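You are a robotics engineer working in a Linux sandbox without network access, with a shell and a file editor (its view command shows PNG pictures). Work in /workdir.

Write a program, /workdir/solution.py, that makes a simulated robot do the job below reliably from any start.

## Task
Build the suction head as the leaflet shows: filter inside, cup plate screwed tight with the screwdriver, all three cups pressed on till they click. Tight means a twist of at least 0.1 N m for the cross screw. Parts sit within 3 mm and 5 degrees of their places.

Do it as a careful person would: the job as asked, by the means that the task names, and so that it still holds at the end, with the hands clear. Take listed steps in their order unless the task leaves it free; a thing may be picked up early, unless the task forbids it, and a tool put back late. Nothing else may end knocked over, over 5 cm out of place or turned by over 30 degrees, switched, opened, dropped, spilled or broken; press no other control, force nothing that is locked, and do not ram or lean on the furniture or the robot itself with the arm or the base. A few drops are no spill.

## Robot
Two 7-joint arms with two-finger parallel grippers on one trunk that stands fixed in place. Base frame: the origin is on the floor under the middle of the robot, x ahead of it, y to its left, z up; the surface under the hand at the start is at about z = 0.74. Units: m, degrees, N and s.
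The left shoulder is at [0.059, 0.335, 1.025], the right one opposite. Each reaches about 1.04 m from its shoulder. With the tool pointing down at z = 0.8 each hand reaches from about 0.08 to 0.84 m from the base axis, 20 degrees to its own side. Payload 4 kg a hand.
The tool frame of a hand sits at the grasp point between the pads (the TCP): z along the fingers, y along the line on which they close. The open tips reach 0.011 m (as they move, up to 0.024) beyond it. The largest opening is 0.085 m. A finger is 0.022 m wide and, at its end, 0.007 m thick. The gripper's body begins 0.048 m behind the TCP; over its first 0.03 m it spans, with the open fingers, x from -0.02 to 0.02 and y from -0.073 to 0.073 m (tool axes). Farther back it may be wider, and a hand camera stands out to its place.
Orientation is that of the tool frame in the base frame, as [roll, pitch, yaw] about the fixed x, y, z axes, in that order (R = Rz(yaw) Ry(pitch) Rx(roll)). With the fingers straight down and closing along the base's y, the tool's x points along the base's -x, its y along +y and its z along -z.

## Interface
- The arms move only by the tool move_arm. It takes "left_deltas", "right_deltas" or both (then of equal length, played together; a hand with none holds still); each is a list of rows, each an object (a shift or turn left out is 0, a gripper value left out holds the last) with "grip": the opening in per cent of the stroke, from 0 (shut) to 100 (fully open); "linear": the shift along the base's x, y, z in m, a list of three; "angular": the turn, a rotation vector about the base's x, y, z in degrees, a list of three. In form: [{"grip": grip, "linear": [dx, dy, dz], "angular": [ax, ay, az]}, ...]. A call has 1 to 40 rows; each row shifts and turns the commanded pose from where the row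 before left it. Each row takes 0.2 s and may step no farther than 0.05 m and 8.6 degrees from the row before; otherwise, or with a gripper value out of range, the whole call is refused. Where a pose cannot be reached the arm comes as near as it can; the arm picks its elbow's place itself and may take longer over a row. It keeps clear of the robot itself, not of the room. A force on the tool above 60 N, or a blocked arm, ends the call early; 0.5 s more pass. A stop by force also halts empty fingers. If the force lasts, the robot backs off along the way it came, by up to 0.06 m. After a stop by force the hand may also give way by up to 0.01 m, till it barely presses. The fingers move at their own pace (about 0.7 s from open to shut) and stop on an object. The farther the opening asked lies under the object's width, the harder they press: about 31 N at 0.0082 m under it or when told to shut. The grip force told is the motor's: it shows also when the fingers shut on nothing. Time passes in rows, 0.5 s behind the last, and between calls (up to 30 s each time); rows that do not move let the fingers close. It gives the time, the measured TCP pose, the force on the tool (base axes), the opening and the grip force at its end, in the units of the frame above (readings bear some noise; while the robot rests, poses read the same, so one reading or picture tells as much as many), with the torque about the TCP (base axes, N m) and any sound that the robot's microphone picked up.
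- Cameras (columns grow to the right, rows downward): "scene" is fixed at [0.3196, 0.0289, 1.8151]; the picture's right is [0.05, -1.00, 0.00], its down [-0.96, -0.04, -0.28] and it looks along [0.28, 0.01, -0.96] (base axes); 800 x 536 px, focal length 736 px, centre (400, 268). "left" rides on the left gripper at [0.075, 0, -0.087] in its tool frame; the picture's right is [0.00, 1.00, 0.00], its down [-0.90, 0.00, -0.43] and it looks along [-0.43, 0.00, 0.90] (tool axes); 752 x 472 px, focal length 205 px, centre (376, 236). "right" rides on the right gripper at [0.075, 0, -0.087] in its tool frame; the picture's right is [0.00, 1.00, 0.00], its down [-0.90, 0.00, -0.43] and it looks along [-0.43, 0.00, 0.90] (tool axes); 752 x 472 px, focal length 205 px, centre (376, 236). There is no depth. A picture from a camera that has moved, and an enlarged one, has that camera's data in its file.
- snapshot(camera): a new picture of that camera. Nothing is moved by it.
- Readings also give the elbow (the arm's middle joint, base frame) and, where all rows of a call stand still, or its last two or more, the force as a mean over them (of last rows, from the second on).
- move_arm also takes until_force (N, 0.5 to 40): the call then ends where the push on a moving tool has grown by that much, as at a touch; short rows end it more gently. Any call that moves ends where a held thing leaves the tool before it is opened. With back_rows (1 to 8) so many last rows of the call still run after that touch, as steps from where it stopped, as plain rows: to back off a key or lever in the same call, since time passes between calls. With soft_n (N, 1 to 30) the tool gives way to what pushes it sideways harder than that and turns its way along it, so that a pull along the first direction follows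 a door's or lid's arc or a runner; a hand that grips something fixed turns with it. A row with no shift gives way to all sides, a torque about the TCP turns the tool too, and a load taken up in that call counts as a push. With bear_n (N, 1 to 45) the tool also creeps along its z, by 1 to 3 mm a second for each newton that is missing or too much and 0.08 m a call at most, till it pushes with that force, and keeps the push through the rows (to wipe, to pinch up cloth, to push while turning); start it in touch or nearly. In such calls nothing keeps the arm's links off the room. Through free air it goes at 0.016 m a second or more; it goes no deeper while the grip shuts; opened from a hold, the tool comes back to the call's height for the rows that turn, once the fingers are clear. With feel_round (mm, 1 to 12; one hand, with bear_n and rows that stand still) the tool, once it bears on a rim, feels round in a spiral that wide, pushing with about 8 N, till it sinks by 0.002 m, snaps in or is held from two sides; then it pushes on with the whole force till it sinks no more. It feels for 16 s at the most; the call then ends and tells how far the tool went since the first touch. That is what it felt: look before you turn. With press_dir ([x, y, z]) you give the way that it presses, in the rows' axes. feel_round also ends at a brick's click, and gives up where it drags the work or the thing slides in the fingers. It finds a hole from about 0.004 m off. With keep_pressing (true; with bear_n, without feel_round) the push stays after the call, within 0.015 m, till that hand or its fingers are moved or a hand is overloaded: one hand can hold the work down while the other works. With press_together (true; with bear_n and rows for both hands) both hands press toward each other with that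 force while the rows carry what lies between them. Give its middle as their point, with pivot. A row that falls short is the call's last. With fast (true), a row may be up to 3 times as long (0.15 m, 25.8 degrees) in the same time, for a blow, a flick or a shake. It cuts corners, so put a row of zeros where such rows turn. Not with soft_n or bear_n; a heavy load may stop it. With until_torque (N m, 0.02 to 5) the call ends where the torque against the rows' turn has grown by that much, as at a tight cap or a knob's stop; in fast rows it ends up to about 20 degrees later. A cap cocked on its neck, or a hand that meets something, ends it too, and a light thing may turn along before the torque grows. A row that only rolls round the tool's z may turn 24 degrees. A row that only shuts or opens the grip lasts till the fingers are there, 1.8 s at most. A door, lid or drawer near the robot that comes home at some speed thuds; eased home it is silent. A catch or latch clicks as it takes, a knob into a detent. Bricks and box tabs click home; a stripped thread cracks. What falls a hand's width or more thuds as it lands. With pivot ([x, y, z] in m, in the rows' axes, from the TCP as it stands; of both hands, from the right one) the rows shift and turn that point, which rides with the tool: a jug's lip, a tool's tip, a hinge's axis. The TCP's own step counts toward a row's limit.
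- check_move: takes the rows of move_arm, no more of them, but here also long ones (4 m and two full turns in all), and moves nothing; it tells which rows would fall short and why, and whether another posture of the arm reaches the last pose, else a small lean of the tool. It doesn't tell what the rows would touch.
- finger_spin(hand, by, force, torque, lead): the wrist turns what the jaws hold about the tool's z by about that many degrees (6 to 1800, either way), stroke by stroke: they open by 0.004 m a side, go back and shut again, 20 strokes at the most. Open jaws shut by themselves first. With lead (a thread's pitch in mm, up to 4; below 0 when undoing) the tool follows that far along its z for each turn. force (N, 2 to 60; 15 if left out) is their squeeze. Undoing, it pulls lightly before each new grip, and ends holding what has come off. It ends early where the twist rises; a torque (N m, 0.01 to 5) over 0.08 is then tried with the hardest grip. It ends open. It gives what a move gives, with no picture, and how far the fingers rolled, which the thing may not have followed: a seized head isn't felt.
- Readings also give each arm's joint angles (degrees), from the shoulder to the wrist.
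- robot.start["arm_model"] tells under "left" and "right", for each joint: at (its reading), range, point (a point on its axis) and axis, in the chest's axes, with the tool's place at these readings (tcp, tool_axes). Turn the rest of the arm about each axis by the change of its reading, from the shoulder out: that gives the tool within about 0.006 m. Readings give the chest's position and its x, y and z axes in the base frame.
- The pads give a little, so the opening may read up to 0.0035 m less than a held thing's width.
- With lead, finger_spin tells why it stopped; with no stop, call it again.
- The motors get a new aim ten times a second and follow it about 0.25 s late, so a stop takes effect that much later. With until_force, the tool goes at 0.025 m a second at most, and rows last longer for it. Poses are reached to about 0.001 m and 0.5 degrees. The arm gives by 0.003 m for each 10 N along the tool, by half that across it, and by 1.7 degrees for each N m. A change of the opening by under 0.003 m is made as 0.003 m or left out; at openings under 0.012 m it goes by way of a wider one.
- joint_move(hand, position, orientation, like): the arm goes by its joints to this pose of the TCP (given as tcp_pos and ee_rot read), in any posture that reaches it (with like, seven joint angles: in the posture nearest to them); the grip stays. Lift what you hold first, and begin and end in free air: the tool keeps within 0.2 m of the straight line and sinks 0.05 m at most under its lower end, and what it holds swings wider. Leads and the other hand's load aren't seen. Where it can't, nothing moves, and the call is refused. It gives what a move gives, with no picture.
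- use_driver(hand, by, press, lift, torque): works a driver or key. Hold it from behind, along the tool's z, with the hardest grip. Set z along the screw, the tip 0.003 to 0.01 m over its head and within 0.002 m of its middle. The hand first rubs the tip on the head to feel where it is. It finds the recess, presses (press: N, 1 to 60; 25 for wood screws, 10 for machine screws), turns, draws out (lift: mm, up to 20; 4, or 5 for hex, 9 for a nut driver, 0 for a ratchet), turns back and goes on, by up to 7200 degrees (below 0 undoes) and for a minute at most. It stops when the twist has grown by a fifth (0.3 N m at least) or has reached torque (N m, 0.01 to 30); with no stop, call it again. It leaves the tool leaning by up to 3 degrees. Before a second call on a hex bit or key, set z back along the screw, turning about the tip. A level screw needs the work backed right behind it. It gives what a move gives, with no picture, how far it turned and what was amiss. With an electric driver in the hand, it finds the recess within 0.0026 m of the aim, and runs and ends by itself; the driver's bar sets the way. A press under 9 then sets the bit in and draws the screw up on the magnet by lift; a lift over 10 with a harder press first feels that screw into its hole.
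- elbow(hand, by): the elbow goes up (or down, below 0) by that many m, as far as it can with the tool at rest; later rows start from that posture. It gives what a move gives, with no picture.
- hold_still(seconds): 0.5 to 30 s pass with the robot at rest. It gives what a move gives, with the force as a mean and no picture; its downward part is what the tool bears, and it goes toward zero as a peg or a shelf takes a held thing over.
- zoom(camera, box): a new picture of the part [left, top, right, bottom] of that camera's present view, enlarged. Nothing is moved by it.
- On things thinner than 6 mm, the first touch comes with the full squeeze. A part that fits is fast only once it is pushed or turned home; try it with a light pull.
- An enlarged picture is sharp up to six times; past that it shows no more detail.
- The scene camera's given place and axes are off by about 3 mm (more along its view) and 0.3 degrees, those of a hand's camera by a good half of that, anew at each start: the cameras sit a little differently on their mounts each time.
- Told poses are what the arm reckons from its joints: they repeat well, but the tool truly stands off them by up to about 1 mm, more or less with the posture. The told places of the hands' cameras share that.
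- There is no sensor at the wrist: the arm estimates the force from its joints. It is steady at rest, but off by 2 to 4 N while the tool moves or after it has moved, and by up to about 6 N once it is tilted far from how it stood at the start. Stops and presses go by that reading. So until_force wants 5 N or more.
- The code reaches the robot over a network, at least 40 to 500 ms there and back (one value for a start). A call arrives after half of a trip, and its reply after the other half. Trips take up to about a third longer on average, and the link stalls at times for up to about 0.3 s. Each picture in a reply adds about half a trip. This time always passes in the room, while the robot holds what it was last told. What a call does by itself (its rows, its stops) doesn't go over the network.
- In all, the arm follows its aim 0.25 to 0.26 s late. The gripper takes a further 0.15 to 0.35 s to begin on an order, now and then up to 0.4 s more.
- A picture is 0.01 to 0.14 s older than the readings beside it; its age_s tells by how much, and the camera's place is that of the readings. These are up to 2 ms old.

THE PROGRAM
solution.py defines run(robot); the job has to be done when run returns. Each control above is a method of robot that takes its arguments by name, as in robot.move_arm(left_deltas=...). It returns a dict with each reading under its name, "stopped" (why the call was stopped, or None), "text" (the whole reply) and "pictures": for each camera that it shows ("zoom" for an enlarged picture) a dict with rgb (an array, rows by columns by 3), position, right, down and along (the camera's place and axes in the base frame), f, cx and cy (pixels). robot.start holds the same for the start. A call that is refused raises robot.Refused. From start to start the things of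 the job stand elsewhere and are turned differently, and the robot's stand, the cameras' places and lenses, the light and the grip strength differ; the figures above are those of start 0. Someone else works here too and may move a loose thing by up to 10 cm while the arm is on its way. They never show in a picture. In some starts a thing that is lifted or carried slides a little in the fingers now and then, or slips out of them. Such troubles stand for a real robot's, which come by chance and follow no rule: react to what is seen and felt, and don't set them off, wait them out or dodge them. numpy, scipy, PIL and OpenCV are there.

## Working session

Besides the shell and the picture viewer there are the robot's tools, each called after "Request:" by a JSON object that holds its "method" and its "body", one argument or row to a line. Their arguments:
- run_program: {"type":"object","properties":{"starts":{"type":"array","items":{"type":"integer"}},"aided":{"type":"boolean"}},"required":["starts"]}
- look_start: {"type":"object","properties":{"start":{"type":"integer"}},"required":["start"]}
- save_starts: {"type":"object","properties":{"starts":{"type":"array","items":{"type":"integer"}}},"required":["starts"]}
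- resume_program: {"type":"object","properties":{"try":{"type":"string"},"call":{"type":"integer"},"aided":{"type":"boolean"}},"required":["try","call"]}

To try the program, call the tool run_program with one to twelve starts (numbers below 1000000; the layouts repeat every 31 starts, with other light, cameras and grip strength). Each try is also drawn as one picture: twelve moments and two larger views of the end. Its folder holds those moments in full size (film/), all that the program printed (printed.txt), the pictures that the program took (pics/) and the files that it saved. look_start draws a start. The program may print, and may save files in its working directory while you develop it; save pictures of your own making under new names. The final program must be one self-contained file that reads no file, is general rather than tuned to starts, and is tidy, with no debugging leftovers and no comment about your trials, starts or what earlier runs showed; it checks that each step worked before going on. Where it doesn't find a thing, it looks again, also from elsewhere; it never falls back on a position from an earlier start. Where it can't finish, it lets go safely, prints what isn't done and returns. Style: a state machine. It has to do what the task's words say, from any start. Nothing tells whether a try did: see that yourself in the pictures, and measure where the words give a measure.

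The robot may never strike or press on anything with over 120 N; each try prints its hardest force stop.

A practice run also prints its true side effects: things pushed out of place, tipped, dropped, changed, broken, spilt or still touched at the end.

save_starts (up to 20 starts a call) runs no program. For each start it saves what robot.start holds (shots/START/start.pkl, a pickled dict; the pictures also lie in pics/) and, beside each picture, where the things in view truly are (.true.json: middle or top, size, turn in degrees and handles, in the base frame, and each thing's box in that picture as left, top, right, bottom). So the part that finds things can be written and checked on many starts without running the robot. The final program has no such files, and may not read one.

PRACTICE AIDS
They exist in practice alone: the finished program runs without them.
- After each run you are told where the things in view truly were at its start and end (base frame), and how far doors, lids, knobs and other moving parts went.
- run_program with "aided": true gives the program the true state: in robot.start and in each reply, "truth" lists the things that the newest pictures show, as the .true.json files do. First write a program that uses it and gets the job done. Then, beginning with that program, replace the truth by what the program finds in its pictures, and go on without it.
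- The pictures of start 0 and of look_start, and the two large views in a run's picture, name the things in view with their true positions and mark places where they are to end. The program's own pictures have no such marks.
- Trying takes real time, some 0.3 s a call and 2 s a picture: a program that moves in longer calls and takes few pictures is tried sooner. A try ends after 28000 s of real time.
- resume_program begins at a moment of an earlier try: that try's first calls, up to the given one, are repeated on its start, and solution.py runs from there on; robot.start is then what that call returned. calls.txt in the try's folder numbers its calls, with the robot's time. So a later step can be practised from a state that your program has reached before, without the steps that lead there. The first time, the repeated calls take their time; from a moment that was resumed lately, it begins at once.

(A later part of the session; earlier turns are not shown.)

```bash
cd /workdir && cat src/30_arm* src/40_bench*
```

```text
# ------------------------------------------------------------------------- arms

STROKE = 0.085
UPPER_ARM, FOREARM, WRIST = 0.4208, 0.3143, 0.3095
PAD_HALF_WIDTH, PAD_CORNER = 0.0109, 0.0047


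def fingertip(opening):
    """How far the fingertips reach beyond the TCP."""
    return 0.024 - 0.057 * (1 - np.sqrt(1 - (opening / 0.114 - 0.088) ** 2))


def pad(opening):
    """The outline of a finger's pad, halfway between the fingers in the tool frame."""
    tip, arc = fingertip(opening), np.radians(np.linspace(0, 90, 7))
    half = np.column_stack([PAD_HALF_WIDTH - PAD_CORNER * (1 - np.cos(arc)), 0 * arc, tip - PAD_CORNER * (1 - np.sin(arc))])
    half = np.vstack([[PAD_HALF_WIDTH, 0, tip - 0.0372], half])
    return np.vstack([half, half[::-1] * [-1, 1, 1]])


def hand_boxes(opening):
    """The hand as boxes (low corner, high corner) in the tool frame: six of the fingers, then the rest."""
    tip, w = fingertip(opening), opening / 2
    fingers = [((-0.011, w, tip - 0.006), (0.011, w + 0.0075, tip)),
               ((-0.0115, w, tip - 0.034), (0.0115, w + 0.014, tip - 0.006)),
               ((-0.02, w, tip - 0.058), (0.02, w + 0.032, tip - 0.034))]
    fingers += [((a[0], -b[1], a[2]), (b[0], -a[1], b[2])) for a, b in fingers]
    knuckles = max(0.063, w + 0.031)
    return np.array(fingers + [((-0.02, -knuckles, -0.095), (0.02, knuckles, min(tip - 0.052, -0.03))),
                               ((-0.04, -0.042, -0.15), (0.04, 0.042, -0.078)),
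                               ((0.04, -0.02, -0.125), (0.1, 0.02, -0.078)),
                               ((-0.07, -0.05, -0.2), (0.085, 0.05, -0.135)),
                               ((-0.05, -0.05, -0.36), (0.05, 0.05, -0.2))])


@functools.lru_cache
def hand_points(opening):
    """Points all over the hand's surface, in the tool frame."""
    points = []
    for low, high in hand_boxes(opening):
        spacing = 0.003 + 0.07 * (0.024 - high[2])
        lines = [np.linspace(a, b, int((b - a) / spacing) + 2) for a, b in zip(low, high)]
        grid = np.stack(np.meshgrid(*lines), axis=-1).reshape(-1, 3)
        points.append(grid[np.any(np.isclose(grid, low) | np.isclose(grid, high), axis=1)])
    points, outline = np.vstack(points), pad(opening)[:8]
    at_tips = points[:, 2] > outline[1, 2]
    width = np.interp(points[at_tips, 2], outline[:, 2], outline[:, 0])
    points[at_tips, 0] = np.clip(points[at_tips, 0], -width, width)
    return points


def eased(steps):
    """The shares of a way of so many steps, row by row, with a gentle start and end."""
    n = int(np.ceil(steps)) + 2
    pace = np.minimum(2.5, np.minimum(np.arange(1, n + 1), np.arange(n, 0, -1)))
    return np.cumsum(pace) / pace.sum()


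class Arm:
    """One arm: its readings, its camera, and its load in the tool frame."""

    def __init__(self, robot, name, readings):
        self.robot, self.name, self.readings = robot, name, readings
        self.side = 1 if name == "left" else -1
        self.shoulder = np.array([0.059, 0.335 * self.side, 1.025])
        self.parking = pose([0.28, 0.55 * self.side, 0.95], tool_axes(90 * self.side))
        self.camera = Camera(robot, name, self.pose)
        self.load, self.at_rest = None, True

    def read(self, key):
        return self.readings[f"{self.name}_{key}"]

    @property
    def pose(self):
        return pose(self.read("tcp_pos"), Rotation.from_euler("xyz", self.read("ee_rot"), degrees=True).as_matrix())

    @property
    def opening(self):
        return self.read("opening")

    @property
    def held(self):
        """The load in the base frame."""
        return Thing(self.load.kind, self.pose @ self.load.pose)

    def points(self):
        """Points all over the hand and its load, in the tool frame."""
        return np.vstack([hand_points(round(self.opening, 3)), *(self.load.solids if self.load else [])])

    # Reach

    def posture(self, T):
        """For a tool pose: the arm's stretch, the wrist's bend and roll, and the yaw that centres the last joint."""
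        way = origin(T) - WRIST * T[:3, 2] - self.shoulder
        stretch = np.linalg.norm(way)
        dip = np.arccos(np.clip((stretch ** 2 + FOREARM ** 2 - UPPER_ARM ** 2) / (2 * stretch * FOREARM), -1, 1))
        forearm = turn([-way[1], way[0], 0], np.degrees(dip)) @ way
        roll = wrap(bearing(swing(T[:3, 2], -Z) @ forearm) - bearing(way))
        return stretch, angle(forearm, T[:3, 2]), roll, bearing(way) + roll + 163 * self.side

    def strain(self, T):
        """How awkward a tool pose is for this arm: 0 if easy, infinite if out of reach."""
        stretch, bend, roll, middle = self.posture(T)
        last_joint = abs(wrap(yaw_and_lean(T[:3, :3])[0] - middle))
        if not (0.3 < stretch < 0.724 and 22 < bend < 114 and abs(roll) < 125 and last_joint < 155):
            return np.inf
        return sum(max(0, excess) for excess in ((stretch - 0.69) / 0.015, (45 - bend) / 10, (bend - 100) / 7,
                                                 (abs(roll) - 90) / 15, (last_joint - 115) / 15))

    def within_reach(self, T):
        """The pose, drawn level toward the shoulder as far as the arm's length asks."""
        way = origin(backed(T, WRIST)) - self.shoulder
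        excess = np.hypot(*way[:2]) - np.sqrt(0.722 ** 2 - way[2] ** 2)
        return shifted(T, -max(0, excess) * unit(way * [1, 1, 0]))

    def path(self, goals, step=0.04, turn_step=7.0):
        """Poses in short steps from the hand's pose through the goals; long turns go the way that the last joint allows."""
        poses, T = [], self.pose
        for goal in goals:
            (yaw, lean), (new_yaw, new_lean) = yaw_and_lean(T[:3, :3]), yaw_and_lean(goal[:3, :3])
            spin, way = wrap(new_yaw - yaw), origin(goal) - origin(T)
            if abs(spin) > 5 or np.linalg.norm(way) > 0.1:
                middle, new_middle = self.posture(T)[3], self.posture(goal)[3]
                spin = new_middle + wrap(new_yaw - new_middle) - middle - wrap(yaw - middle)
            steps = max(np.linalg.norm(way) / step, (abs(spin) + np.linalg.norm(new_lean - lean)) / turn_step)
            if steps > 1e-3:
                poses += [pose(origin(T) + k * way, tool_axes(yaw + k * spin, lean + k * (new_lean - lean)))
                          for k in eased(steps)]
            T = goal
        return poses or [T]

    def rows(self, poses):
        return [{"linear": (origin(b) - origin(a)).tolist(), "angular": rotation_vector(b[:3, :3] @ a[:3, :3].T).tolist()}
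                for a, b in zip([self.pose] + poses, poses)]

    def can_follow(self, goals):
        """Asks the robot whether the whole way through the goals is in reach."""
        poses = self.path(goals)
        poses = poses[::-1][::len(poses) // 40 + 1][::-1]
        try:
            reply = self.robot.check_move(**{self.name + "_deltas": self.rows(poses)})
        except self.robot.Refused:
            return False
        return "every row is in reach" in reply["text"]

    # Moves

    def call(self, tool, **arguments):
        try:
            reply = getattr(self.robot, tool)(**arguments)
        except self.robot.Refused as refusal:
            raise Setback(f"the robot refused {tool}: {refusal}")
        self.readings.update(reply)
        self.at_rest = tool == "hold_still"
        if self.load and (self.opening < 0.002 or "left the tool" in (reply["stopped"] or "")):
            name, self.load = self.load.kind.name, None
            raise Setback(f"the {name} slipped out of the {self.name} hand")
        return reply

    def play(self, rows, **options):
        return self.call("move_arm", **{self.name + "_deltas": rows}, **options)

    def move(self, *goals, step=0.04, turn_step=7.0, **options):
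        """Moves through the goals; returns why it was stopped, or None."""
        poses = self.path(goals, step, turn_step)
        for first in range(0, len(poses), 40):
            part = poses[first:first + 40]
            stop = self.play(self.rows(part), **options)["stopped"]
            if stop or not near(self.pose, part[-1], 0.01, 4):
                return stop or "it fell short"
        return None

    def go(self, *goals, **options):
        stop = self.move(*goals, **options)
        if stop:
            raise Setback(f"the {self.name} hand was stopped: {stop}")

    def rest(self):
        if not self.at_rest:
            self.call("hold_still", seconds=0.6)

    def go_exactly(self, goal):
        """Goes to a nearby pose, and again while the hand comes to rest beside it."""
        for _ in range(3):
            self.rest()
            if near(self.pose, goal, 0.0003, 0.3):
                break
            self.go(goal, step=0.01, turn_step=4)

    def lift(self, height, step=0.015):
        """Goes up; after a press, a first move only takes up the slack."""
        goal = self.within_reach(raised(self.pose, height))
        if self.move(goal, step=step):
            self.go(goal, step=step)

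    def lower(self, depth, force=6.0, step=0.002):
        """Goes down gently; returns whether the hand or its load touched something on the way."""
        return bool(self.move(raised(self.pose, -depth), step=step, until_force=force))

    def press(self, force):
        """Presses downward; returns whether something was heard to snap."""
        return "snap" in self.play([{}] * 6, bear_n=force, press_dir=[0, 0, -1])["text"]

    def twist(self, point, axis, degrees, pace):
        """Presses along an axis and turns clockwise about it; returns the angle turned if the twist rose, else None."""
        step = pose(point, turn(axis, -pace)) @ pose(-point)
        for done in np.arange(0, degrees, 30 * pace):
            start, count = self.pose, min(30, round((degrees - done) / pace))
            poses = [np.linalg.matrix_power(step, k + 1) @ start for k in range(count)]
            stop = self.play(self.rows(poses), bear_n=10, press_dir=(-axis).tolist(), until_torque=0.4)["stopped"]
            if stop and "torque" not in stop:
                raise Setback(f"the {self.name} hand was stopped: {stop}")
            if stop:
                return done + difference(start, self.pose)[1]
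        return None

    def grip(self, opening):
        self.play([{"grip": float(np.clip(100 * opening / STROKE, 0, 100))}])

    def let_go(self, opening):
        self.load = None
        self.grip(opening)
        self.rest()

    # Looks

    def look(self, point=None, radius=None):
        self.rest()
        fingers = [box(*corners.T) for corners in hand_boxes(self.opening)[:6]]
        return self.camera.look(point, radius, self.pose, moved(self.pose, fingers))

    def unwind(self):
        """Takes the arm by its joints into its working posture, over the table's near side."""
        self.call("joint_move", hand=self.name, position=[0.36, 0.24 * self.side, 0.95],
                  orientation=[180, 0, wrap(180 + 30 * self.side)], like=[-10, 18, -30, 120, 15, 45, 115])

    def calibrate(self):
        """Learns the table's colour and, from the open fingers' outline, where the camera truly sits."""
        self.grip(STROKE)
        self.lift(-0.09, step=0.03)
        self.camera.balance(self.look(apply(self.pose, [0.05, 0, 0.1]), 0.05))
        view = self.camera.look(origin(self.pose), 0.05, self.pose)
        pads = [np.vstack([pad(STROKE) + side * y * Y for y in (0.0425, 0.049)]) for side in (1, -1)]
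        seen, quality = fit([view], [("dark", pads)], self.pose, (0.002, 0.002, 0.003), frame=self.pose[:3, :3], rounds=5)
        if quality < 0.4:
            raise Setback(f"the {self.name} camera does not show the fingers")
        self.camera.error = self.camera.error - origin(inverse(self.pose) @ seen)

# -------------------------------------------------------------------- the bench

class Relief:
    """A map of how high things stand on the table, to keep hands and loads clear of them."""
    CORNER, CELL, SHAPE = np.array([0.15, -0.7]), 0.001, (1000, 1500)
    MARGINS = (0.001, 0.003, 0.006, 0.012)

    def __init__(self, solids):
        self.maps = {0: np.full(self.SHAPE, TABLE, np.float32)}
        for solid in sorted(solids, key=lambda s: s[:, 2].max()):
            corners = ((solid[:, :2] - self.CORNER) / self.CELL)[:, ::-1].round().astype(np.int32)
            cv2.fillConvexPoly(self.maps[0], cv2.convexHull(corners), float(max(TABLE, solid[:, 2].max())))

    def height(self, points, margin=0):
        """The greatest height within the margin round each point."""
        if margin not in self.maps:
            width = 2 * int(round(margin / self.CELL)) + 1
            self.maps[margin] = cv2.dilate(self.maps[0], cv2.getStructuringElement(cv2.MORPH_ELLIPSE, (width, width)))
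        cells = np.clip(((points[..., :2] - self.CORNER) / self.CELL).round(), 0, np.array(self.SHAPE) - 1).astype(int)
        return self.maps[margin][cells[..., 0], cells[..., 1]]

    def room(self, points):
        """The widest of the margins that the points keep from all that stands on the table."""
        room = 0.0
        for margin in self.MARGINS:
            if np.any(points[..., 2] < self.height(points, margin) - 1e-4):
                break
            room = margin
        return room


def best_place(view, tint, marks, gaps, z, xs, ys, yaws):
    """The level pose at which the marks show this tint and the gaps do not, and how well."""
    image, best = np.clip(view.tint(tint), 0, 0.8), (pose(), -1.0)
    grid = np.stack([*np.meshgrid(xs, ys), np.full((len(ys), len(xs)), z)], axis=-1)

    def mean_at(points):
        pixels = [view.project(grid + p).astype(np.float32) for p in points]
        return np.mean([cv2.remap(image, uv[..., 0], uv[..., 1], cv2.INTER_LINEAR) for uv in pixels], axis=0)

    for yaw in yaws:
        match = mean_at(marks @ turn(Z, yaw).T) - mean_at(gaps @ turn(Z, yaw).T)
        if match.max() > best[1]:
            best = pose(grid[np.unravel_index(match.argmax(), match.shape)], turn(Z, yaw)), float(match.max())
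    return best


def find_housing(view):
    T, match = best_place(view, "red", ring(0.0222, 0, n=16), np.vstack([ring(r, 0, n=8) for r in (0.015, 0.029)]),
                          TABLE + HOUSING_TOP, np.arange(0.35, 0.8, 0.0015), np.arange(-0.35, 0.45, 0.0015), [0])
    return T if match > 0.2 else None


def find_leaflet(view):
    T, match = best_place(view, "blue", LEAFLET_PRINT, LEAFLET_PRINT + 0.025 * Y, TABLE,
                          np.arange(0.7, 1.1, 0.004), np.arange(-0.4, 0.55, 0.004), np.arange(-24, 25, 3))
    return T if match > 0.35 else None


class Bench:
    """What is known of the work place: the fixtures, the head so far, and the loose things."""
    LEAST_QUALITY = {AIR_FILTER: 0.45, CUP_PLATE: 0.45, SCREW: 0.3, SUCTION_CUP: 0.45, DRIVER: 0.4}

    def __init__(self, housing, leaflet):
        self.housing, self.leaflet = housing, leaflet
        self.mounted, self.loose, self.misses = [], [], []

    def all(self, kind):
        return [thing for thing in self.loose if thing.kind is kind]

    def built_in(self, kind):
        return [thing for thing in self.mounted if thing.kind is kind]

    def unseen(self, kind):
        return kind.count - len(self.built_in(kind)) - len(self.all(kind))

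    def trust(self, thing):
        """How well a thing was seen, less for each close look that found nothing there."""
        return thing.quality - 0.2 * sum(apart(thing.middle, miss) < 0.01 for miss in self.misses)

    def forget(self, thing):
        self.loose = [other for other in self.loose if other is not thing]

    def note(self, thing):
        """Takes a thing into the list, in place of one at its spot or else of the one seen longest ago."""
        for other in self.all(thing.kind):
            if apart(other.middle, thing.middle) < 0.6 * thing.kind.radius:
                self.forget(other)
        self.loose.append(thing)
        if self.unseen(thing.kind) < 0:
            self.forget(self.all(thing.kind)[0])

    def seats(self, kind):
        """The poses in which the parts of a kind belong; the screws as they stand before they are driven."""
        places = {AIR_FILTER: [-FILTER_DEPTH * Z], CUP_PLATE: [0 * Z], SCREW: SCREW_HOLES, SUCTION_CUP: NIPPLES + CUP_SEAT * Z}
        return [self.housing @ pose(place) for place in places[kind]]

    def free_seats(self, kind):
        return [seat for seat in self.seats(kind)
                if all(apart(origin(seat), thing.middle) > 0.02 for thing in self.built_in(kind))]

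    def fixed_solids(self):
        return moved(self.housing, BASE_PLATE + HOUSING + RACK + PEGS) + moved(self.leaflet, LEAFLET) \
            + [s for thing in self.mounted for s in thing.solids]

    def relief(self, without=None, more=()):
        return Relief(self.fixed_solids() + [s for t in self.loose if t is not without for s in t.solids] + list(more))

    def tops(self, kind):
        """The solids on which a thing may rest: the low ones, and those of the head."""
        if not self.built_in(CUP_PLATE):
            head = HOUSING[:1]
        else:
            head = TRIANGLE + BOSS + [ring(0.002, LOOSE_CUP, c) for c in NIPPLES if kind is SUCTION_CUP]
        return moved(self.housing, BASE_PLATE + RACK), moved(self.housing, head)

    def floors(self, kind, point):
        """The levels on which a thing may rest at this place."""
        def inside(solid):
            return cv2.pointPolygonTest(cv2.convexHull(solid[:, :2].astype(np.float32)), point[:2].tolist(), True)

        low, high = self.tops(kind)
        levels = {round(solid[:, 2].max(), 4) for solid in low + high if inside(solid) > -0.008}
        return levels if any(inside(solid) > 0.008 for solid in low) else levels | {TABLE}

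    def footings(self, kind, view, point):
        """Where a thing may rest that seems to be at this point over the table."""
        height, pixel = point[2] - TABLE, view.project(point)
        levels = {round(solid[:, 2].max(), 4) for tops in self.tops(kind) for solid in tops} | {TABLE}
        feet = {level: view.at_height(pixel, level + height) - height * Z for level in sorted(levels)}
        return [foot for level, foot in feet.items() if level in self.floors(kind, foot)]

    def recognise(self, kind, view, guesses, doubt):
        """The resting thing that fits the picture best, or None. A guess is a footing and a hint of the direction."""
        poses = []
        for foot, hint in guesses:
            if kind in (AIR_FILTER, SUCTION_CUP):
                poses.append(kind.standing(foot))
            if kind is SUCTION_CUP:
                poses.append(pose(foot + kind.length * Z, turn(X, 180)))
            if kind is CUP_PLATE:
                poses += [kind.standing(foot, hint + a) for a in (0, 120, 240)]
            else:
                poses += [kind.lying(foot, a) for a in ([hint] if kind is DRIVER else range(0, 360, 45))]
        twist = 3 if kind in (CUP_PLATE, DRIVER) else 15
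        rough = sorted((self.refit(Thing(kind, T), view, doubt, twist, 3, 64) for T in poses), key=lambda t: -t.quality)
        best = max((self.refit(thing, view, doubt / 2, twist / 3) for thing in rough[:3]), key=lambda t: t.quality)
        return best if best.quality > self.LEAST_QUALITY[kind] else None

    @staticmethod
    def refit(thing, view, doubt, twist, rounds=4, tries=160):
        """Fits a thing that rests on a level surface anew."""
        kind = thing.kind
        if kind is not CUP_PLATE and abs(thing.axis[2]) > 0.8:
            return Thing(kind, *fit([view], kind.looks, thing.pose, (doubt, doubt, 0), rounds=rounds, tries=tries))
        to_middle = pose(kind.length / 2 * Z)
        looks = [(name, moved(inverse(to_middle), solids)) for name, solids in kind.looks]
        frame = axes(Z, X if thing.upright else thing.axis)
        T, quality = fit([view], looks, thing.pose @ to_middle, (doubt, doubt, 0),
                         (0, twist / 2 if kind is SUCTION_CUP else 0, twist), frame, rounds=rounds, tries=tries)
        return Thing(kind, T @ inverse(to_middle), quality)

    def coloured_spots(self, view, in_the_way):
        """What may be a filter, plate, cup or screwdriver in a picture: its kind and guesses of its place."""
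        cups = [s for cup in self.built_in(SUCTION_CUP) for s in cup.solids]
        free = ~grown(view.cover(in_the_way + cups + moved(self.leaflet, LEAFLET)), 3)

        def spots(mask, height, least, most):
            return [p for p in view.spots(mask & free, TABLE + height, least, most) if on_table(p)][:6]

        rack = grown(view.cover(moved(self.housing, RACK + PEGS)), 5)
        warm = view.tint("orange") > np.where(rack, 0.72, 0.3)
        brass = spots((view.tint("brass") > 0.35) & ~rack, 0.015, 0.004, 0.013)
        green = spots(view.tint("green") > 0.4, 0.017, 0.005, 0.02)
        found = [(SUCTION_CUP, [(p, None)]) for p in spots(view.tint("blue") > 0.5, 0.028, 0.009, 0.03)]
        found += [(AIR_FILTER, [(p, None)]) for p in spots(warm, 0.025, 0.011, 0.026)]
        found.append((CUP_PLATE, [((a + b) / 2 + 0.029 * np.cross(Z, unit(b - a)), bearing(b - a) - 90)
                                  for a, b in itertools.permutations(brass, 2) if abs(apart(a, b) - 0.1) < 0.01]))
        found.append((DRIVER, [(a - 0.012 * unit(b - a), bearing(b - a))
                               for a, b in itertools.permutations(green, 2) if abs(apart(a, b) - 0.079) < 0.012]))
        found = [(kind, [(foot, hint) for point, hint in guesses for foot in self.footings(kind, view, point)])
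                 for kind, guesses in found if len(self.built_in(kind)) < kind.count]
        return [(kind, guesses) for kind, guesses in found if guesses]

    def small_marks(self, view, in_the_way):
        """What may be a screw in an enlarged picture: its strength and place."""
        known = moved(self.housing, BASE_PLATE + HOUSING + RACK + PEGS) + moved(self.leaflet, LEAFLET) + in_the_way
        known += [s for thing in self.mounted + self.loose if thing.kind is not SCREW for s in thing.solids]
        scale = view.scale(view.at_height((view.size - 1) / 2, TABLE))
        bare = ~grown(view.cover(known), int(0.004 * scale))
        grey = view.shade("grey")
        detail = np.minimum(np.abs(smooth(grey, 0.0005 * scale) / smooth(grey, 0.002 * scale).clip(0.1) - 1), 0.12)
        marks, found = smooth(detail * bare, 0.004 * scale), []
        plain = (smooth(detail, 2) < 0.02) & (grey > 0.5)
        peaks = (marks == cv2.dilate(marks, np.ones((int(0.012 * scale) + 1,) * 2))) & (marks > 0.018)
        for v, u in np.argwhere(peaks):
            point = view.at_height((u, v), TABLE + 0.004)
            around = point + ring(0.019, -0.004, n=24)
            if on_table(point) and view.shows(around).all():
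                us, vs = view.project(around).round().astype(int).T
                if plain[vs, us].sum() >= max(8, 0.8 * bare[vs, us].sum()):
                    found.append((float(marks[v, u]), point))
        return found


def grown(mask, pixels):
    return cv2.dilate(mask.astype(np.uint8), cv2.getStructuringElement(cv2.MORPH_ELLIPSE, (2 * pixels + 1,) * 2)) > 0


def on_table(point):
    return 0.24 < point[0] < 1.0 and -0.6 < point[1] < 0.7
```

```bash
cd /workdir && cat src/50_planner*; cat dev/debug.py; cat build.sh resume.sh
```

```text
# --------------------------------------------------------------------- planning

ROOM_COST = {0.012: 0, 0.006: 1, 0.003: 3, 0.001: 7, 0.0: np.inf}


@dataclass
class Grasp:
    """A way to take a thing: the tool's pose and the opening with which the fingers come."""
    pose: np.ndarray
    opening: float
    cost: float
    arm: Arm = None


def plain_grasps(thing):
    """Grasps across the axis of a standing or lying thing."""
    kind, standing = thing.kind, abs(thing.axis[2]) > 0.8
    yaws = range(0, 360, 15) if standing else bearing(thing.axis) + np.array([0, 180])
    pitches = range(-30, 31, 10) if standing or kind is DRIVER else range(-50, 51, 10)
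    floor = thing.floor
    for yaw, pitch in itertools.product(yaws, pitches):
        T = pose(thing.along(kind.grip_at), tool_axes(yaw) @ turn(Y, pitch))
        T = backed(T, fingertip(kind.width) - kind.grip_depth)
        T = raised(T, max(0, floor + 0.003 - apply(T, pad(kind.width))[:, 2].min()))
        for play, cost in ((0.016, 0), (0.008, 2)):
            yield Grasp(T, kind.width + play, cost + abs(pitch) / (6 if standing or kind is DRIVER else 25))


def pinch(point, floor, yaw, pitch, inset):
    """The tool pose with the fingertips just over the floor and the point this far inside the pads.

    The inset is counted from the pads' edge on the tool's -x side, or from the other edge if below 0.
    """
    R = tool_axes(yaw) @ turn(Y, pitch)
    outline = pad(SCREW.width) @ R.T
    low = outline[:, 2].min()
    a, b, level = outline[:-1], outline[1:], low + 0.0045
    cut = (a[:, 2] < level) != (b[:, 2] < level)
    edges = a[cut] + (b - a)[cut] * ((level - a[cut, 2]) / (b - a)[cut, 2])[:, None]
    spot = edges[1 if inset > 0 else 0] + inset * unit(edges[0] - edges[1])
    return pose([*(point - spot)[:2], floor + 0.001 - low], R)


def head_grasps(screw):
    """Grasps on a lying screw's head that leave its shank free."""
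    head, floor = screw.along(SCREW.grip_at), screw.middle[2] - SCREW.lying_height
    for pitch, (play, cost) in itertools.product(range(0, 51, 10), ((0.007, 0), (0.004, 2))):
        yield Grasp(pinch(head, floor, bearing(-screw.axis), -pitch, 0.0035), SCREW.width + play, cost + pitch / 10)


def any_screw_grasps(screw):
    """Grasps that are only good for moving a screw: across it, aslant, or end to end."""
    floor, head = screw.middle[2] - SCREW.lying_height, screw.along(SCREW.grip_at)
    ways = [(0, head, 0.011, 0.008, 0), (0, head, 0.011, 0.0035, 1), (0, head, 0.011, -0.0035, 1),
            (25, screw.along(0.012), 0.015, 0.009, 3), (-25, screw.along(0.012), 0.015, 0.009, 3),
            (90, screw.middle, 0.019, 0.008, 2), (90, screw.middle, 0.019, 0.0045, 3), (90, screw.middle, 0.019, -0.0045, 3)]
    for (slant, point, span, inset, cost), back, pitch in itertools.product(ways, (0, 180), range(-50, 51, 10)):
        T = pinch(point, floor, bearing(screw.axis) + slant + back, pitch, inset)
        for play, more in ((0.007, 0), (0.004, 2)):
            yield Grasp(T, span + play, cost + more + abs(pitch) / 20)


def awkwardness(arm, T, opening, relief):
    """How tight a tool pose is for reach and room; infinite if it cannot be taken."""
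    strain = arm.strain(T)
    if np.isinf(strain):
        return strain
    local = hand_points(round(opening, 3))
    sag = 0.06 * (fingertip(opening) - local[:, 2:])
    return strain + ROOM_COST[relief.room(apply(T, local) - sag * Z)]


def best_goal(arm, hold, opening, goals, relief, limit=np.inf):
    """Of the goals (a pose of the load and its cost), the best one: its whole cost, and the load's pose."""
    best, release = (limit, None), inverse(hold)
    for goal, cost in goals:
        if cost < best[0]:
            cost += awkwardness(arm, goal @ release, opening, relief)
            best = (cost, goal) if cost < best[0] else best
    return best


def best_grasp(arms, thing, grasps, goals, relief, tried, limit=np.inf):
    """The grasp that takes the thing to one of the goals with the least cost under the limit, or None."""
    rated = []
    for grasp, arm in itertools.product(grasps, arms):
        cost = grasp.cost + awkwardness(arm, grasp.pose, grasp.opening, relief)
        if cost < limit:
            cost += 3 * sum(near(grasp.pose, T, 0.012, 20) for T in tried) + difference(arm.pose, grasp.pose)[1] / 180
            rated.append(Grasp(grasp.pose, grasp.opening, cost, arm))
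    best = None
    for grasp in sorted(rated, key=lambda g: g.cost)[:80]:
        if grasp.cost < limit:
            hold = inverse(grasp.pose) @ thing.pose
            cost, goal = best_goal(grasp.arm, hold, grasp.opening, goals, relief, limit - grasp.cost)
            if goal is not None:
                limit = grasp.cost + cost
                best = Grasp(grasp.pose, grasp.opening, limit, grasp.arm)
    return best


def spun(seats):
    """Goals for a round part: the seats, turned any way."""
    return [(seat @ pose(rotation=turn(Z, a)), 0) for seat in seats for a in range(0, 360, 15)]


def spare_places(kind, relief, side):
    """Goals just over bare table that both hands reach; a screw is best left pointing at the arm on this side."""
    grid = [np.array([x, y, TABLE]) for x in np.arange(0.34, 0.53, 0.03) for y in np.arange(-0.2, 0.33, 0.04)]
    around = np.vstack([ring(r + kind.radius, 0) for r in (-kind.radius, 0, 0.02, 0.04, 0.06)])
    free = [p for p in grid if relief.height(p + around, 0.012).max() < TABLE + 0.001]
    goals = []
    for point in sorted(free, key=lambda p: apart(p, (0.44, 0.06)))[:2]:
        for a in range(0, 360, 15):
            if kind in (AIR_FILTER, SUCTION_CUP, CUP_PLATE):
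                goals.append((kind.standing(point + 0.003 * Z, a), 0))
            if kind is not CUP_PLATE:
                cost = abs(wrap(a + 35 * side)) / 40 if kind is SCREW else 12
                goals.append((kind.lying(point + 0.003 * Z, a), cost))
    return sorted(goals, key=lambda goal: goal[1])

# ---- development aids (not part of the final program)
import os, time, pickle, traceback
np.set_printoptions(precision=4, suppress=True, linewidth=200)
DBG = dict(n=0, truth=[], calls=0, t=0)
os.makedirs('dbg', exist_ok=True)
NAMES = {'air filter': AIR_FILTER, 'cup plate': CUP_PLATE, 'cross screw': SCREW, 'suction cup': SUCTION_CUP, 'cross screwdriver': DRIVER}
import builtins
LOG = open('log.txt', 'w'); MOVES = open('moves.txt', 'w')
def say(*a): builtins.print('[%d %.0fs]' % (DBG['calls'], DBG['t']), *a, file=LOG, flush=True)
def print(*a): say('!!', *a)
class Spy:
    def __init__(s, robot): s._r = robot; s.start = robot.start; s.Refused = robot.Refused
    def __getattr__(s, name):
        f = getattr(s._r, name)
        def g(**kw):
            DBG['calls'] += 1
            r = f(**kw)
            if 'truth' in r and r.get('pictures'): DBG['truth'] = r['truth']
            if 't' in r: DBG['t'] = r['t']
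            if 'left_tcp_pos' in r:
                for h in ('left', 'right'):
                    if h + '_deltas' in kw or kw.get('hand') == h:
                        builtins.print(DBG['calls'], name, h, len(kw.get(h + '_deltas', [])), {k: v for k, v in kw.items() if 'deltas' not in k}, [x for x in kw.get(h + '_deltas', [])[:1] if 'grip' in x], r[h + '_tcp_pos'], r[h + '_ee_rot'], 'F', r[h + '_wrist_force'], 'w', r[h + '_opening'], r[h + '_gripper_force'], r[h + '_joint angles'], (r['stopped'] or '')[:70], file=MOVES, flush=True)
            if name == 'check_move' and 'every row is in reach' not in r['text']: say('   check_move:', r['text'][:160].replace('\n', ' '))
            heard = [l for l in r['text'].split('\n') if 'heard' in l]
            if heard: say('   ', heard)
            if r.get('stopped') and 'as much as was asked' not in r['stopped']: say('   stop:', r['stopped'][:150])
            if name == 'use_driver': say('   ', [l for l in r['text'].split('\n') if not l.startswith(('left', 'right', 'chest', 't:'))])
            return r
        return g
def overlay(view, items, tag):
    DBG['n'] += 1
    im = np.clip(view.rgb * 160, 0, 255).astype(np.uint8)[..., ::-1].copy()
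    for solids in items:
        try: p, n = view.outline(solids, count=70)
        except Exception: continue
        for u in view.project(p): cv2.circle(im, (int(u[0] * 8), int(u[1] * 8)), 7, (0, 0, 255), -1, cv2.LINE_AA, 3)
    cv2.putText(im, '%d %s' % (DBG['calls'], tag), (5, 25), 0, 0.8, (0, 255, 255), 2)
    cv2.imwrite('dbg/%03d_%s.jpg' % (DBG['n'], tag.split()[0]), im)
    if KEEP_VIEWS:
        v = View.__new__(View); v.__dict__.update(view.__dict__); v.shades = {}; v.rgb = view.rgb.astype(np.float16)
        pickle.dump(dict(view=v.__dict__, items=items, truth=DBG['truth'], tag=tag, extra=DBG.pop('extra', None)), open('dbg/%03d_%s.pkl' % (DBG['n'], tag.split()[0]), 'wb'))
KEEP_VIEWS = True
def versus(thing):
    tr = [u for u in DBG['truth'] if NAMES.get(u['name']) is thing.kind]
    m = thing.middle if thing.kind is not CUP_PLATE else apply(thing.pose, [-0.0145, 0, 0.015])
    s = '%s q%.2f at %s tilt %.0f' % (thing.kind.name, thing.quality, m.round(4), angle(thing.axis, Z))
    if thing.kind is CUP_PLATE: s += ' yaw %.1f' % wrap(bearing(thing.pose[:3, 0]) - 90)
    if not tr: return s
    u = min(tr, key=lambda u: np.linalg.norm(np.array(u['centre']) - m))
    return s + ' | off %s tilt %s yaw %s' % (((m - u['centre']) * 1000).round(1), u['tilt'], u['yaw'])
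_rec = Bench.recognise
def recognise(self, kind, view, guesses, doubt):
    keep = dict(Bench.LEAST_QUALITY); Bench.LEAST_QUALITY[kind] = -1
    t = _rec(self, kind, view, guesses, doubt); Bench.LEAST_QUALITY.update(keep)
    who = 'scene' if view.position[2] > 1.3 else 'hand'
    say('  see(%s)' % who, versus(t)); DBG['extra'] = guesses
    overlay(view, [moved(t.pose, s) for _, s in kind.looks], '%s_%s q%.2f' % (who, kind.name, t.quality))
    return t if t.quality > keep[kind] else None
Bench.recognise = recognise
_look = Camera.look
def look(self, *a, **k):
    DBG['view'] = _look(self, *a, **k); return DBG['view']
Camera.look = look
def wrap_method(cls, name, before=None, after=None):
    f = getattr(cls, name, None)
    if f is None: return
    def g(self, *a, **k):
        if before: before(self, *a, **k)
        r = None
        try:
            r = f(self, *a, **k); return r
        finally:
            if after:
                try: after(self, r, *a, **k)
                except Exception: say(traceback.format_exc())
    g.__name__ = name; setattr(cls, name, g)
def describe(T):
    yaw, lean = yaw_and_lean(T[:3, :3]); return '%s yaw %.0f lean %.0f@%.0f' % (origin(T).round(4), yaw, np.linalg.norm(lean), bearing(-T[:3, 2]))
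def before_load(s, arm, *a, **k): DBG['hold'] = arm.load.pose
def after_load(s, r, arm, *a, **k):
    if not arm.load: return
    h = arm.held; d = arm.load.along(h.kind.grip_at) - apply(DBG['hold'], h.kind.grip_at * Z)
    h.quality = arm.load.quality; say('  load', versus(h), 'moved', (d * 1000).round(1), rotation_vector(arm.load.pose[:3, :3] @ DBG['hold'][:3, :3].T).round(1), 'open', arm.opening)
    DBG['extra'] = (arm.pose, DBG['hold'], arm.opening)
    overlay(DBG['view'], [moved(h.pose, s) for _, s in h.kind.looks], 'load_%s q%.2f' % (h.kind.name, h.quality))
wrap_method(Worker, 'check_load', before_load, after_load)
wrap_method(Worker, 'close_on', lambda s, t, g: say(' grasp', t.kind.name, g.arm.name, describe(g.pose), 'open %.3f cost %.1f' % (g.opening, g.cost)),
            lambda s, r, t, g: say('  closed', g.arm.opening, 'off', ((origin(g.arm.pose) - origin(g.pose)) * 1000).round(1), 'q', g.arm.read('joint angles')))
wrap_method(Worker, 'set_in', lambda s, arm, goal, *a, **k: (say(' set_in', describe(goal @ inverse(arm.load.pose)), 'q', arm.read('joint angles')), DBG.update(goal=goal)), lambda s, *a, **k: DBG.pop('goal', None))
wrap_method(Arm, 'lower', None, lambda arm, r, *a, **k: 'goal' in DBG and arm.load and say('   poke', r, ((origin(arm.held.pose) - origin(DBG['goal'])) * 1000).round(1), arm.read('wrist_force')))
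wrap_method(Worker, 'put_down', None, lambda s, r, arm, g: say(' put down', describe(arm.pose)))
wrap_method(Arm, 'calibrate', None, lambda s, r: say('calibrated', s.name, s.camera.error * 1000, s.read('joint angles')))
wrap_method(Job, 'find_fixtures', None, lambda s, r: s.bench and say('housing', origin(s.bench.housing), bearing(s.bench.housing[:3, 0]), s.scene.error))
_fit = fit
def fit(views, looks, T, *a, **k):
    r = _fit(views, looks, T, *a, **k)
    who = __import__('sys')._getframe(1).f_code.co_name
    if who == '<genexpr>': DBG.setdefault('qs', []).append(round(r[1], 2))
    elif who not in ('refit', 'check_load', 'calibrate'):
        say('  fit in', who, 'q%.2f' % r[1], 'moved', ((origin(r[0]) - origin(T)) * 1000).round(1), rotation_vector(r[0][:3, :3] @ T[:3, :3].T).round(1), 'to', origin(r[0]).round(4))
        DBG['extra'] = (T, a, k); overlay(views[0], [moved(r[0], s) for _, s in looks], '%s q%.2f' % (who, r[1]))
    return r
def enc(x):
    if isinstance(x, Thing): return ('Thing', x.kind.name, x.pose, x.quality)
    if isinstance(x, Kind): return ('Kind', x.name)
    if isinstance(x, View): return ('View', {**x.__dict__, 'shades': {}, 'rgb': x.rgb.astype(np.float16)})
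    if isinstance(x, Bench): return ('Bench', enc(x.__dict__))
    if isinstance(x, list): return [enc(y) for y in x]
    if isinstance(x, dict): return {enc(k): enc(v) for k, v in x.items()}
    return x
def dec(x):
    K = {k.name: k for k in KINDS}
    if isinstance(x, tuple) and isinstance(x[0], str):
        if x[0] == 'Thing': return Thing(K[x[1]], x[2], x[3])
        if x[0] == 'Kind': return K[x[1]]
        if x[0] == 'View': v = View.__new__(View); v.__dict__.update(x[1]); v.rgb = v.rgb.astype(np.float32); return v
        if x[0] == 'Bench': b = Bench(None, None); b.__dict__.update(dec(x[1])); return b
    if isinstance(x, list): return [dec(y) for y in x]
    if isinstance(x, dict): return {dec(k): dec(v) for k, v in x.items()}
    return x
def dump(job, name):
    os.makedirs('states', exist_ok=True)
    d = {k: enc(v) for k, v in job.__dict__.items() if k not in ('left', 'right', 'arms', 'scene', 'interrupted')}
    cams = [(c.white, c.error) for c in (job.scene, job.left.camera, job.right.camera)]
    pickle.dump(dict(job=d, cams=cams, loads=[enc(a.load) for a in job.arms], state=name), open('states/%d_%s.pkl' % (DBG['calls'], name), 'wb'))
    say('STATE', name)
STATES = 'insert_filter clear_round_housing seat_plate stand_screw take_driver tighten return_driver press_cup give_up'.split()
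for _n in STATES: wrap_method(Job, _n, lambda s, _n=_n: dump(s, _n))
RESUME = None
def restore(robot):
    import base64, zlib
    call, blob = RESUME; d = pickle.loads(zlib.decompress(base64.b64decode(blob)))
    job = Job(Spy(robot)); job.__dict__.update(dec(d['job'])); DBG['calls'] = call + 3
    for c, (w, e) in zip((job.scene, job.left.camera, job.right.camera), d['cams']): c.white, c.error = w, e
    for a, l in zip(job.arms, d['loads']): a.load = dec(l); a.at_rest = False
    job.get_ready = getattr(job, d['state'])
    return job
def tipinfo(arm): return ((origin(arm.held.pose) - DBG['hole']) * 1000).round(1) if arm.load else None
wrap_method(Worker, 'drive', lambda s, arm, seat: DBG.update(hole=apply(seat, SCREW.length * Z)))
wrap_method(Worker, 'find_bit', None, lambda s, r, arm, R: arm.load and (say('  bit', (origin(arm.load.pose) * 1000).round(1), 'q', DBG.pop('qs', None), 'lean %.0f' % angle(R[:, 2], Z), arm.read('joint angles')),
            overlay(DBG['view'], [arm.held.solids[-2:]], 'bit')))
wrap_method(Worker, 'set_bit', None, lambda s, r, arm, *a: say('   touch', tipinfo(arm)))
wrap_method(Arm, 'twist', None, lambda arm, r, p, ax, deg, pace: say('   twist', deg, pace, r, tipinfo(arm), arm.read('wrist_force'), 'j7', arm.read('joint angles')[6]))
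wrap_method(Arm, 'press', None, lambda arm, r, f: say('   press', f, r, arm.read('wrist_force'), arm.load and origin(arm.held.pose).round(4)))
def run(robot):
    t0 = time.process_time()
    try: (restore(robot) if RESUME else Job(Spy(robot))).run()
    except Exception: say('!! CRASH', traceback.format_exc()[-1500:]); builtins.print('CRASH')
    say('cpu', round(time.process_time() - t0))
#!/bin/bash
# build.sh [final|extra.py]
cd /workdir
cat src/*.py > solution.py
if [ "$1" != final ]; then cat dev/debug.py >> solution.py; [ -n "$1" ] && cat "$1" >> solution.py; fi
python3 -m py_compile solution.py && wc -l solution.py
#!/bin/bash
# resume.sh RUN CALL [extra.py]
cd /workdir
python3 - "$1" "$2" > /tmp/res.py <<'P'
import sys,glob,base64,zlib
f=sorted(glob.glob('/workdir/runs/%s/states/%s_*.pkl'%tuple(sys.argv[1:3])))[-1]
print('RESUME = (%s, %r)'%(sys.argv[2], base64.b64encode(zlib.compress(open(f,'rb').read())).decode()))
P
[ -n "$3" ] && cat "$3" >> /tmp/res.py
./build.sh /tmp/res.py
```

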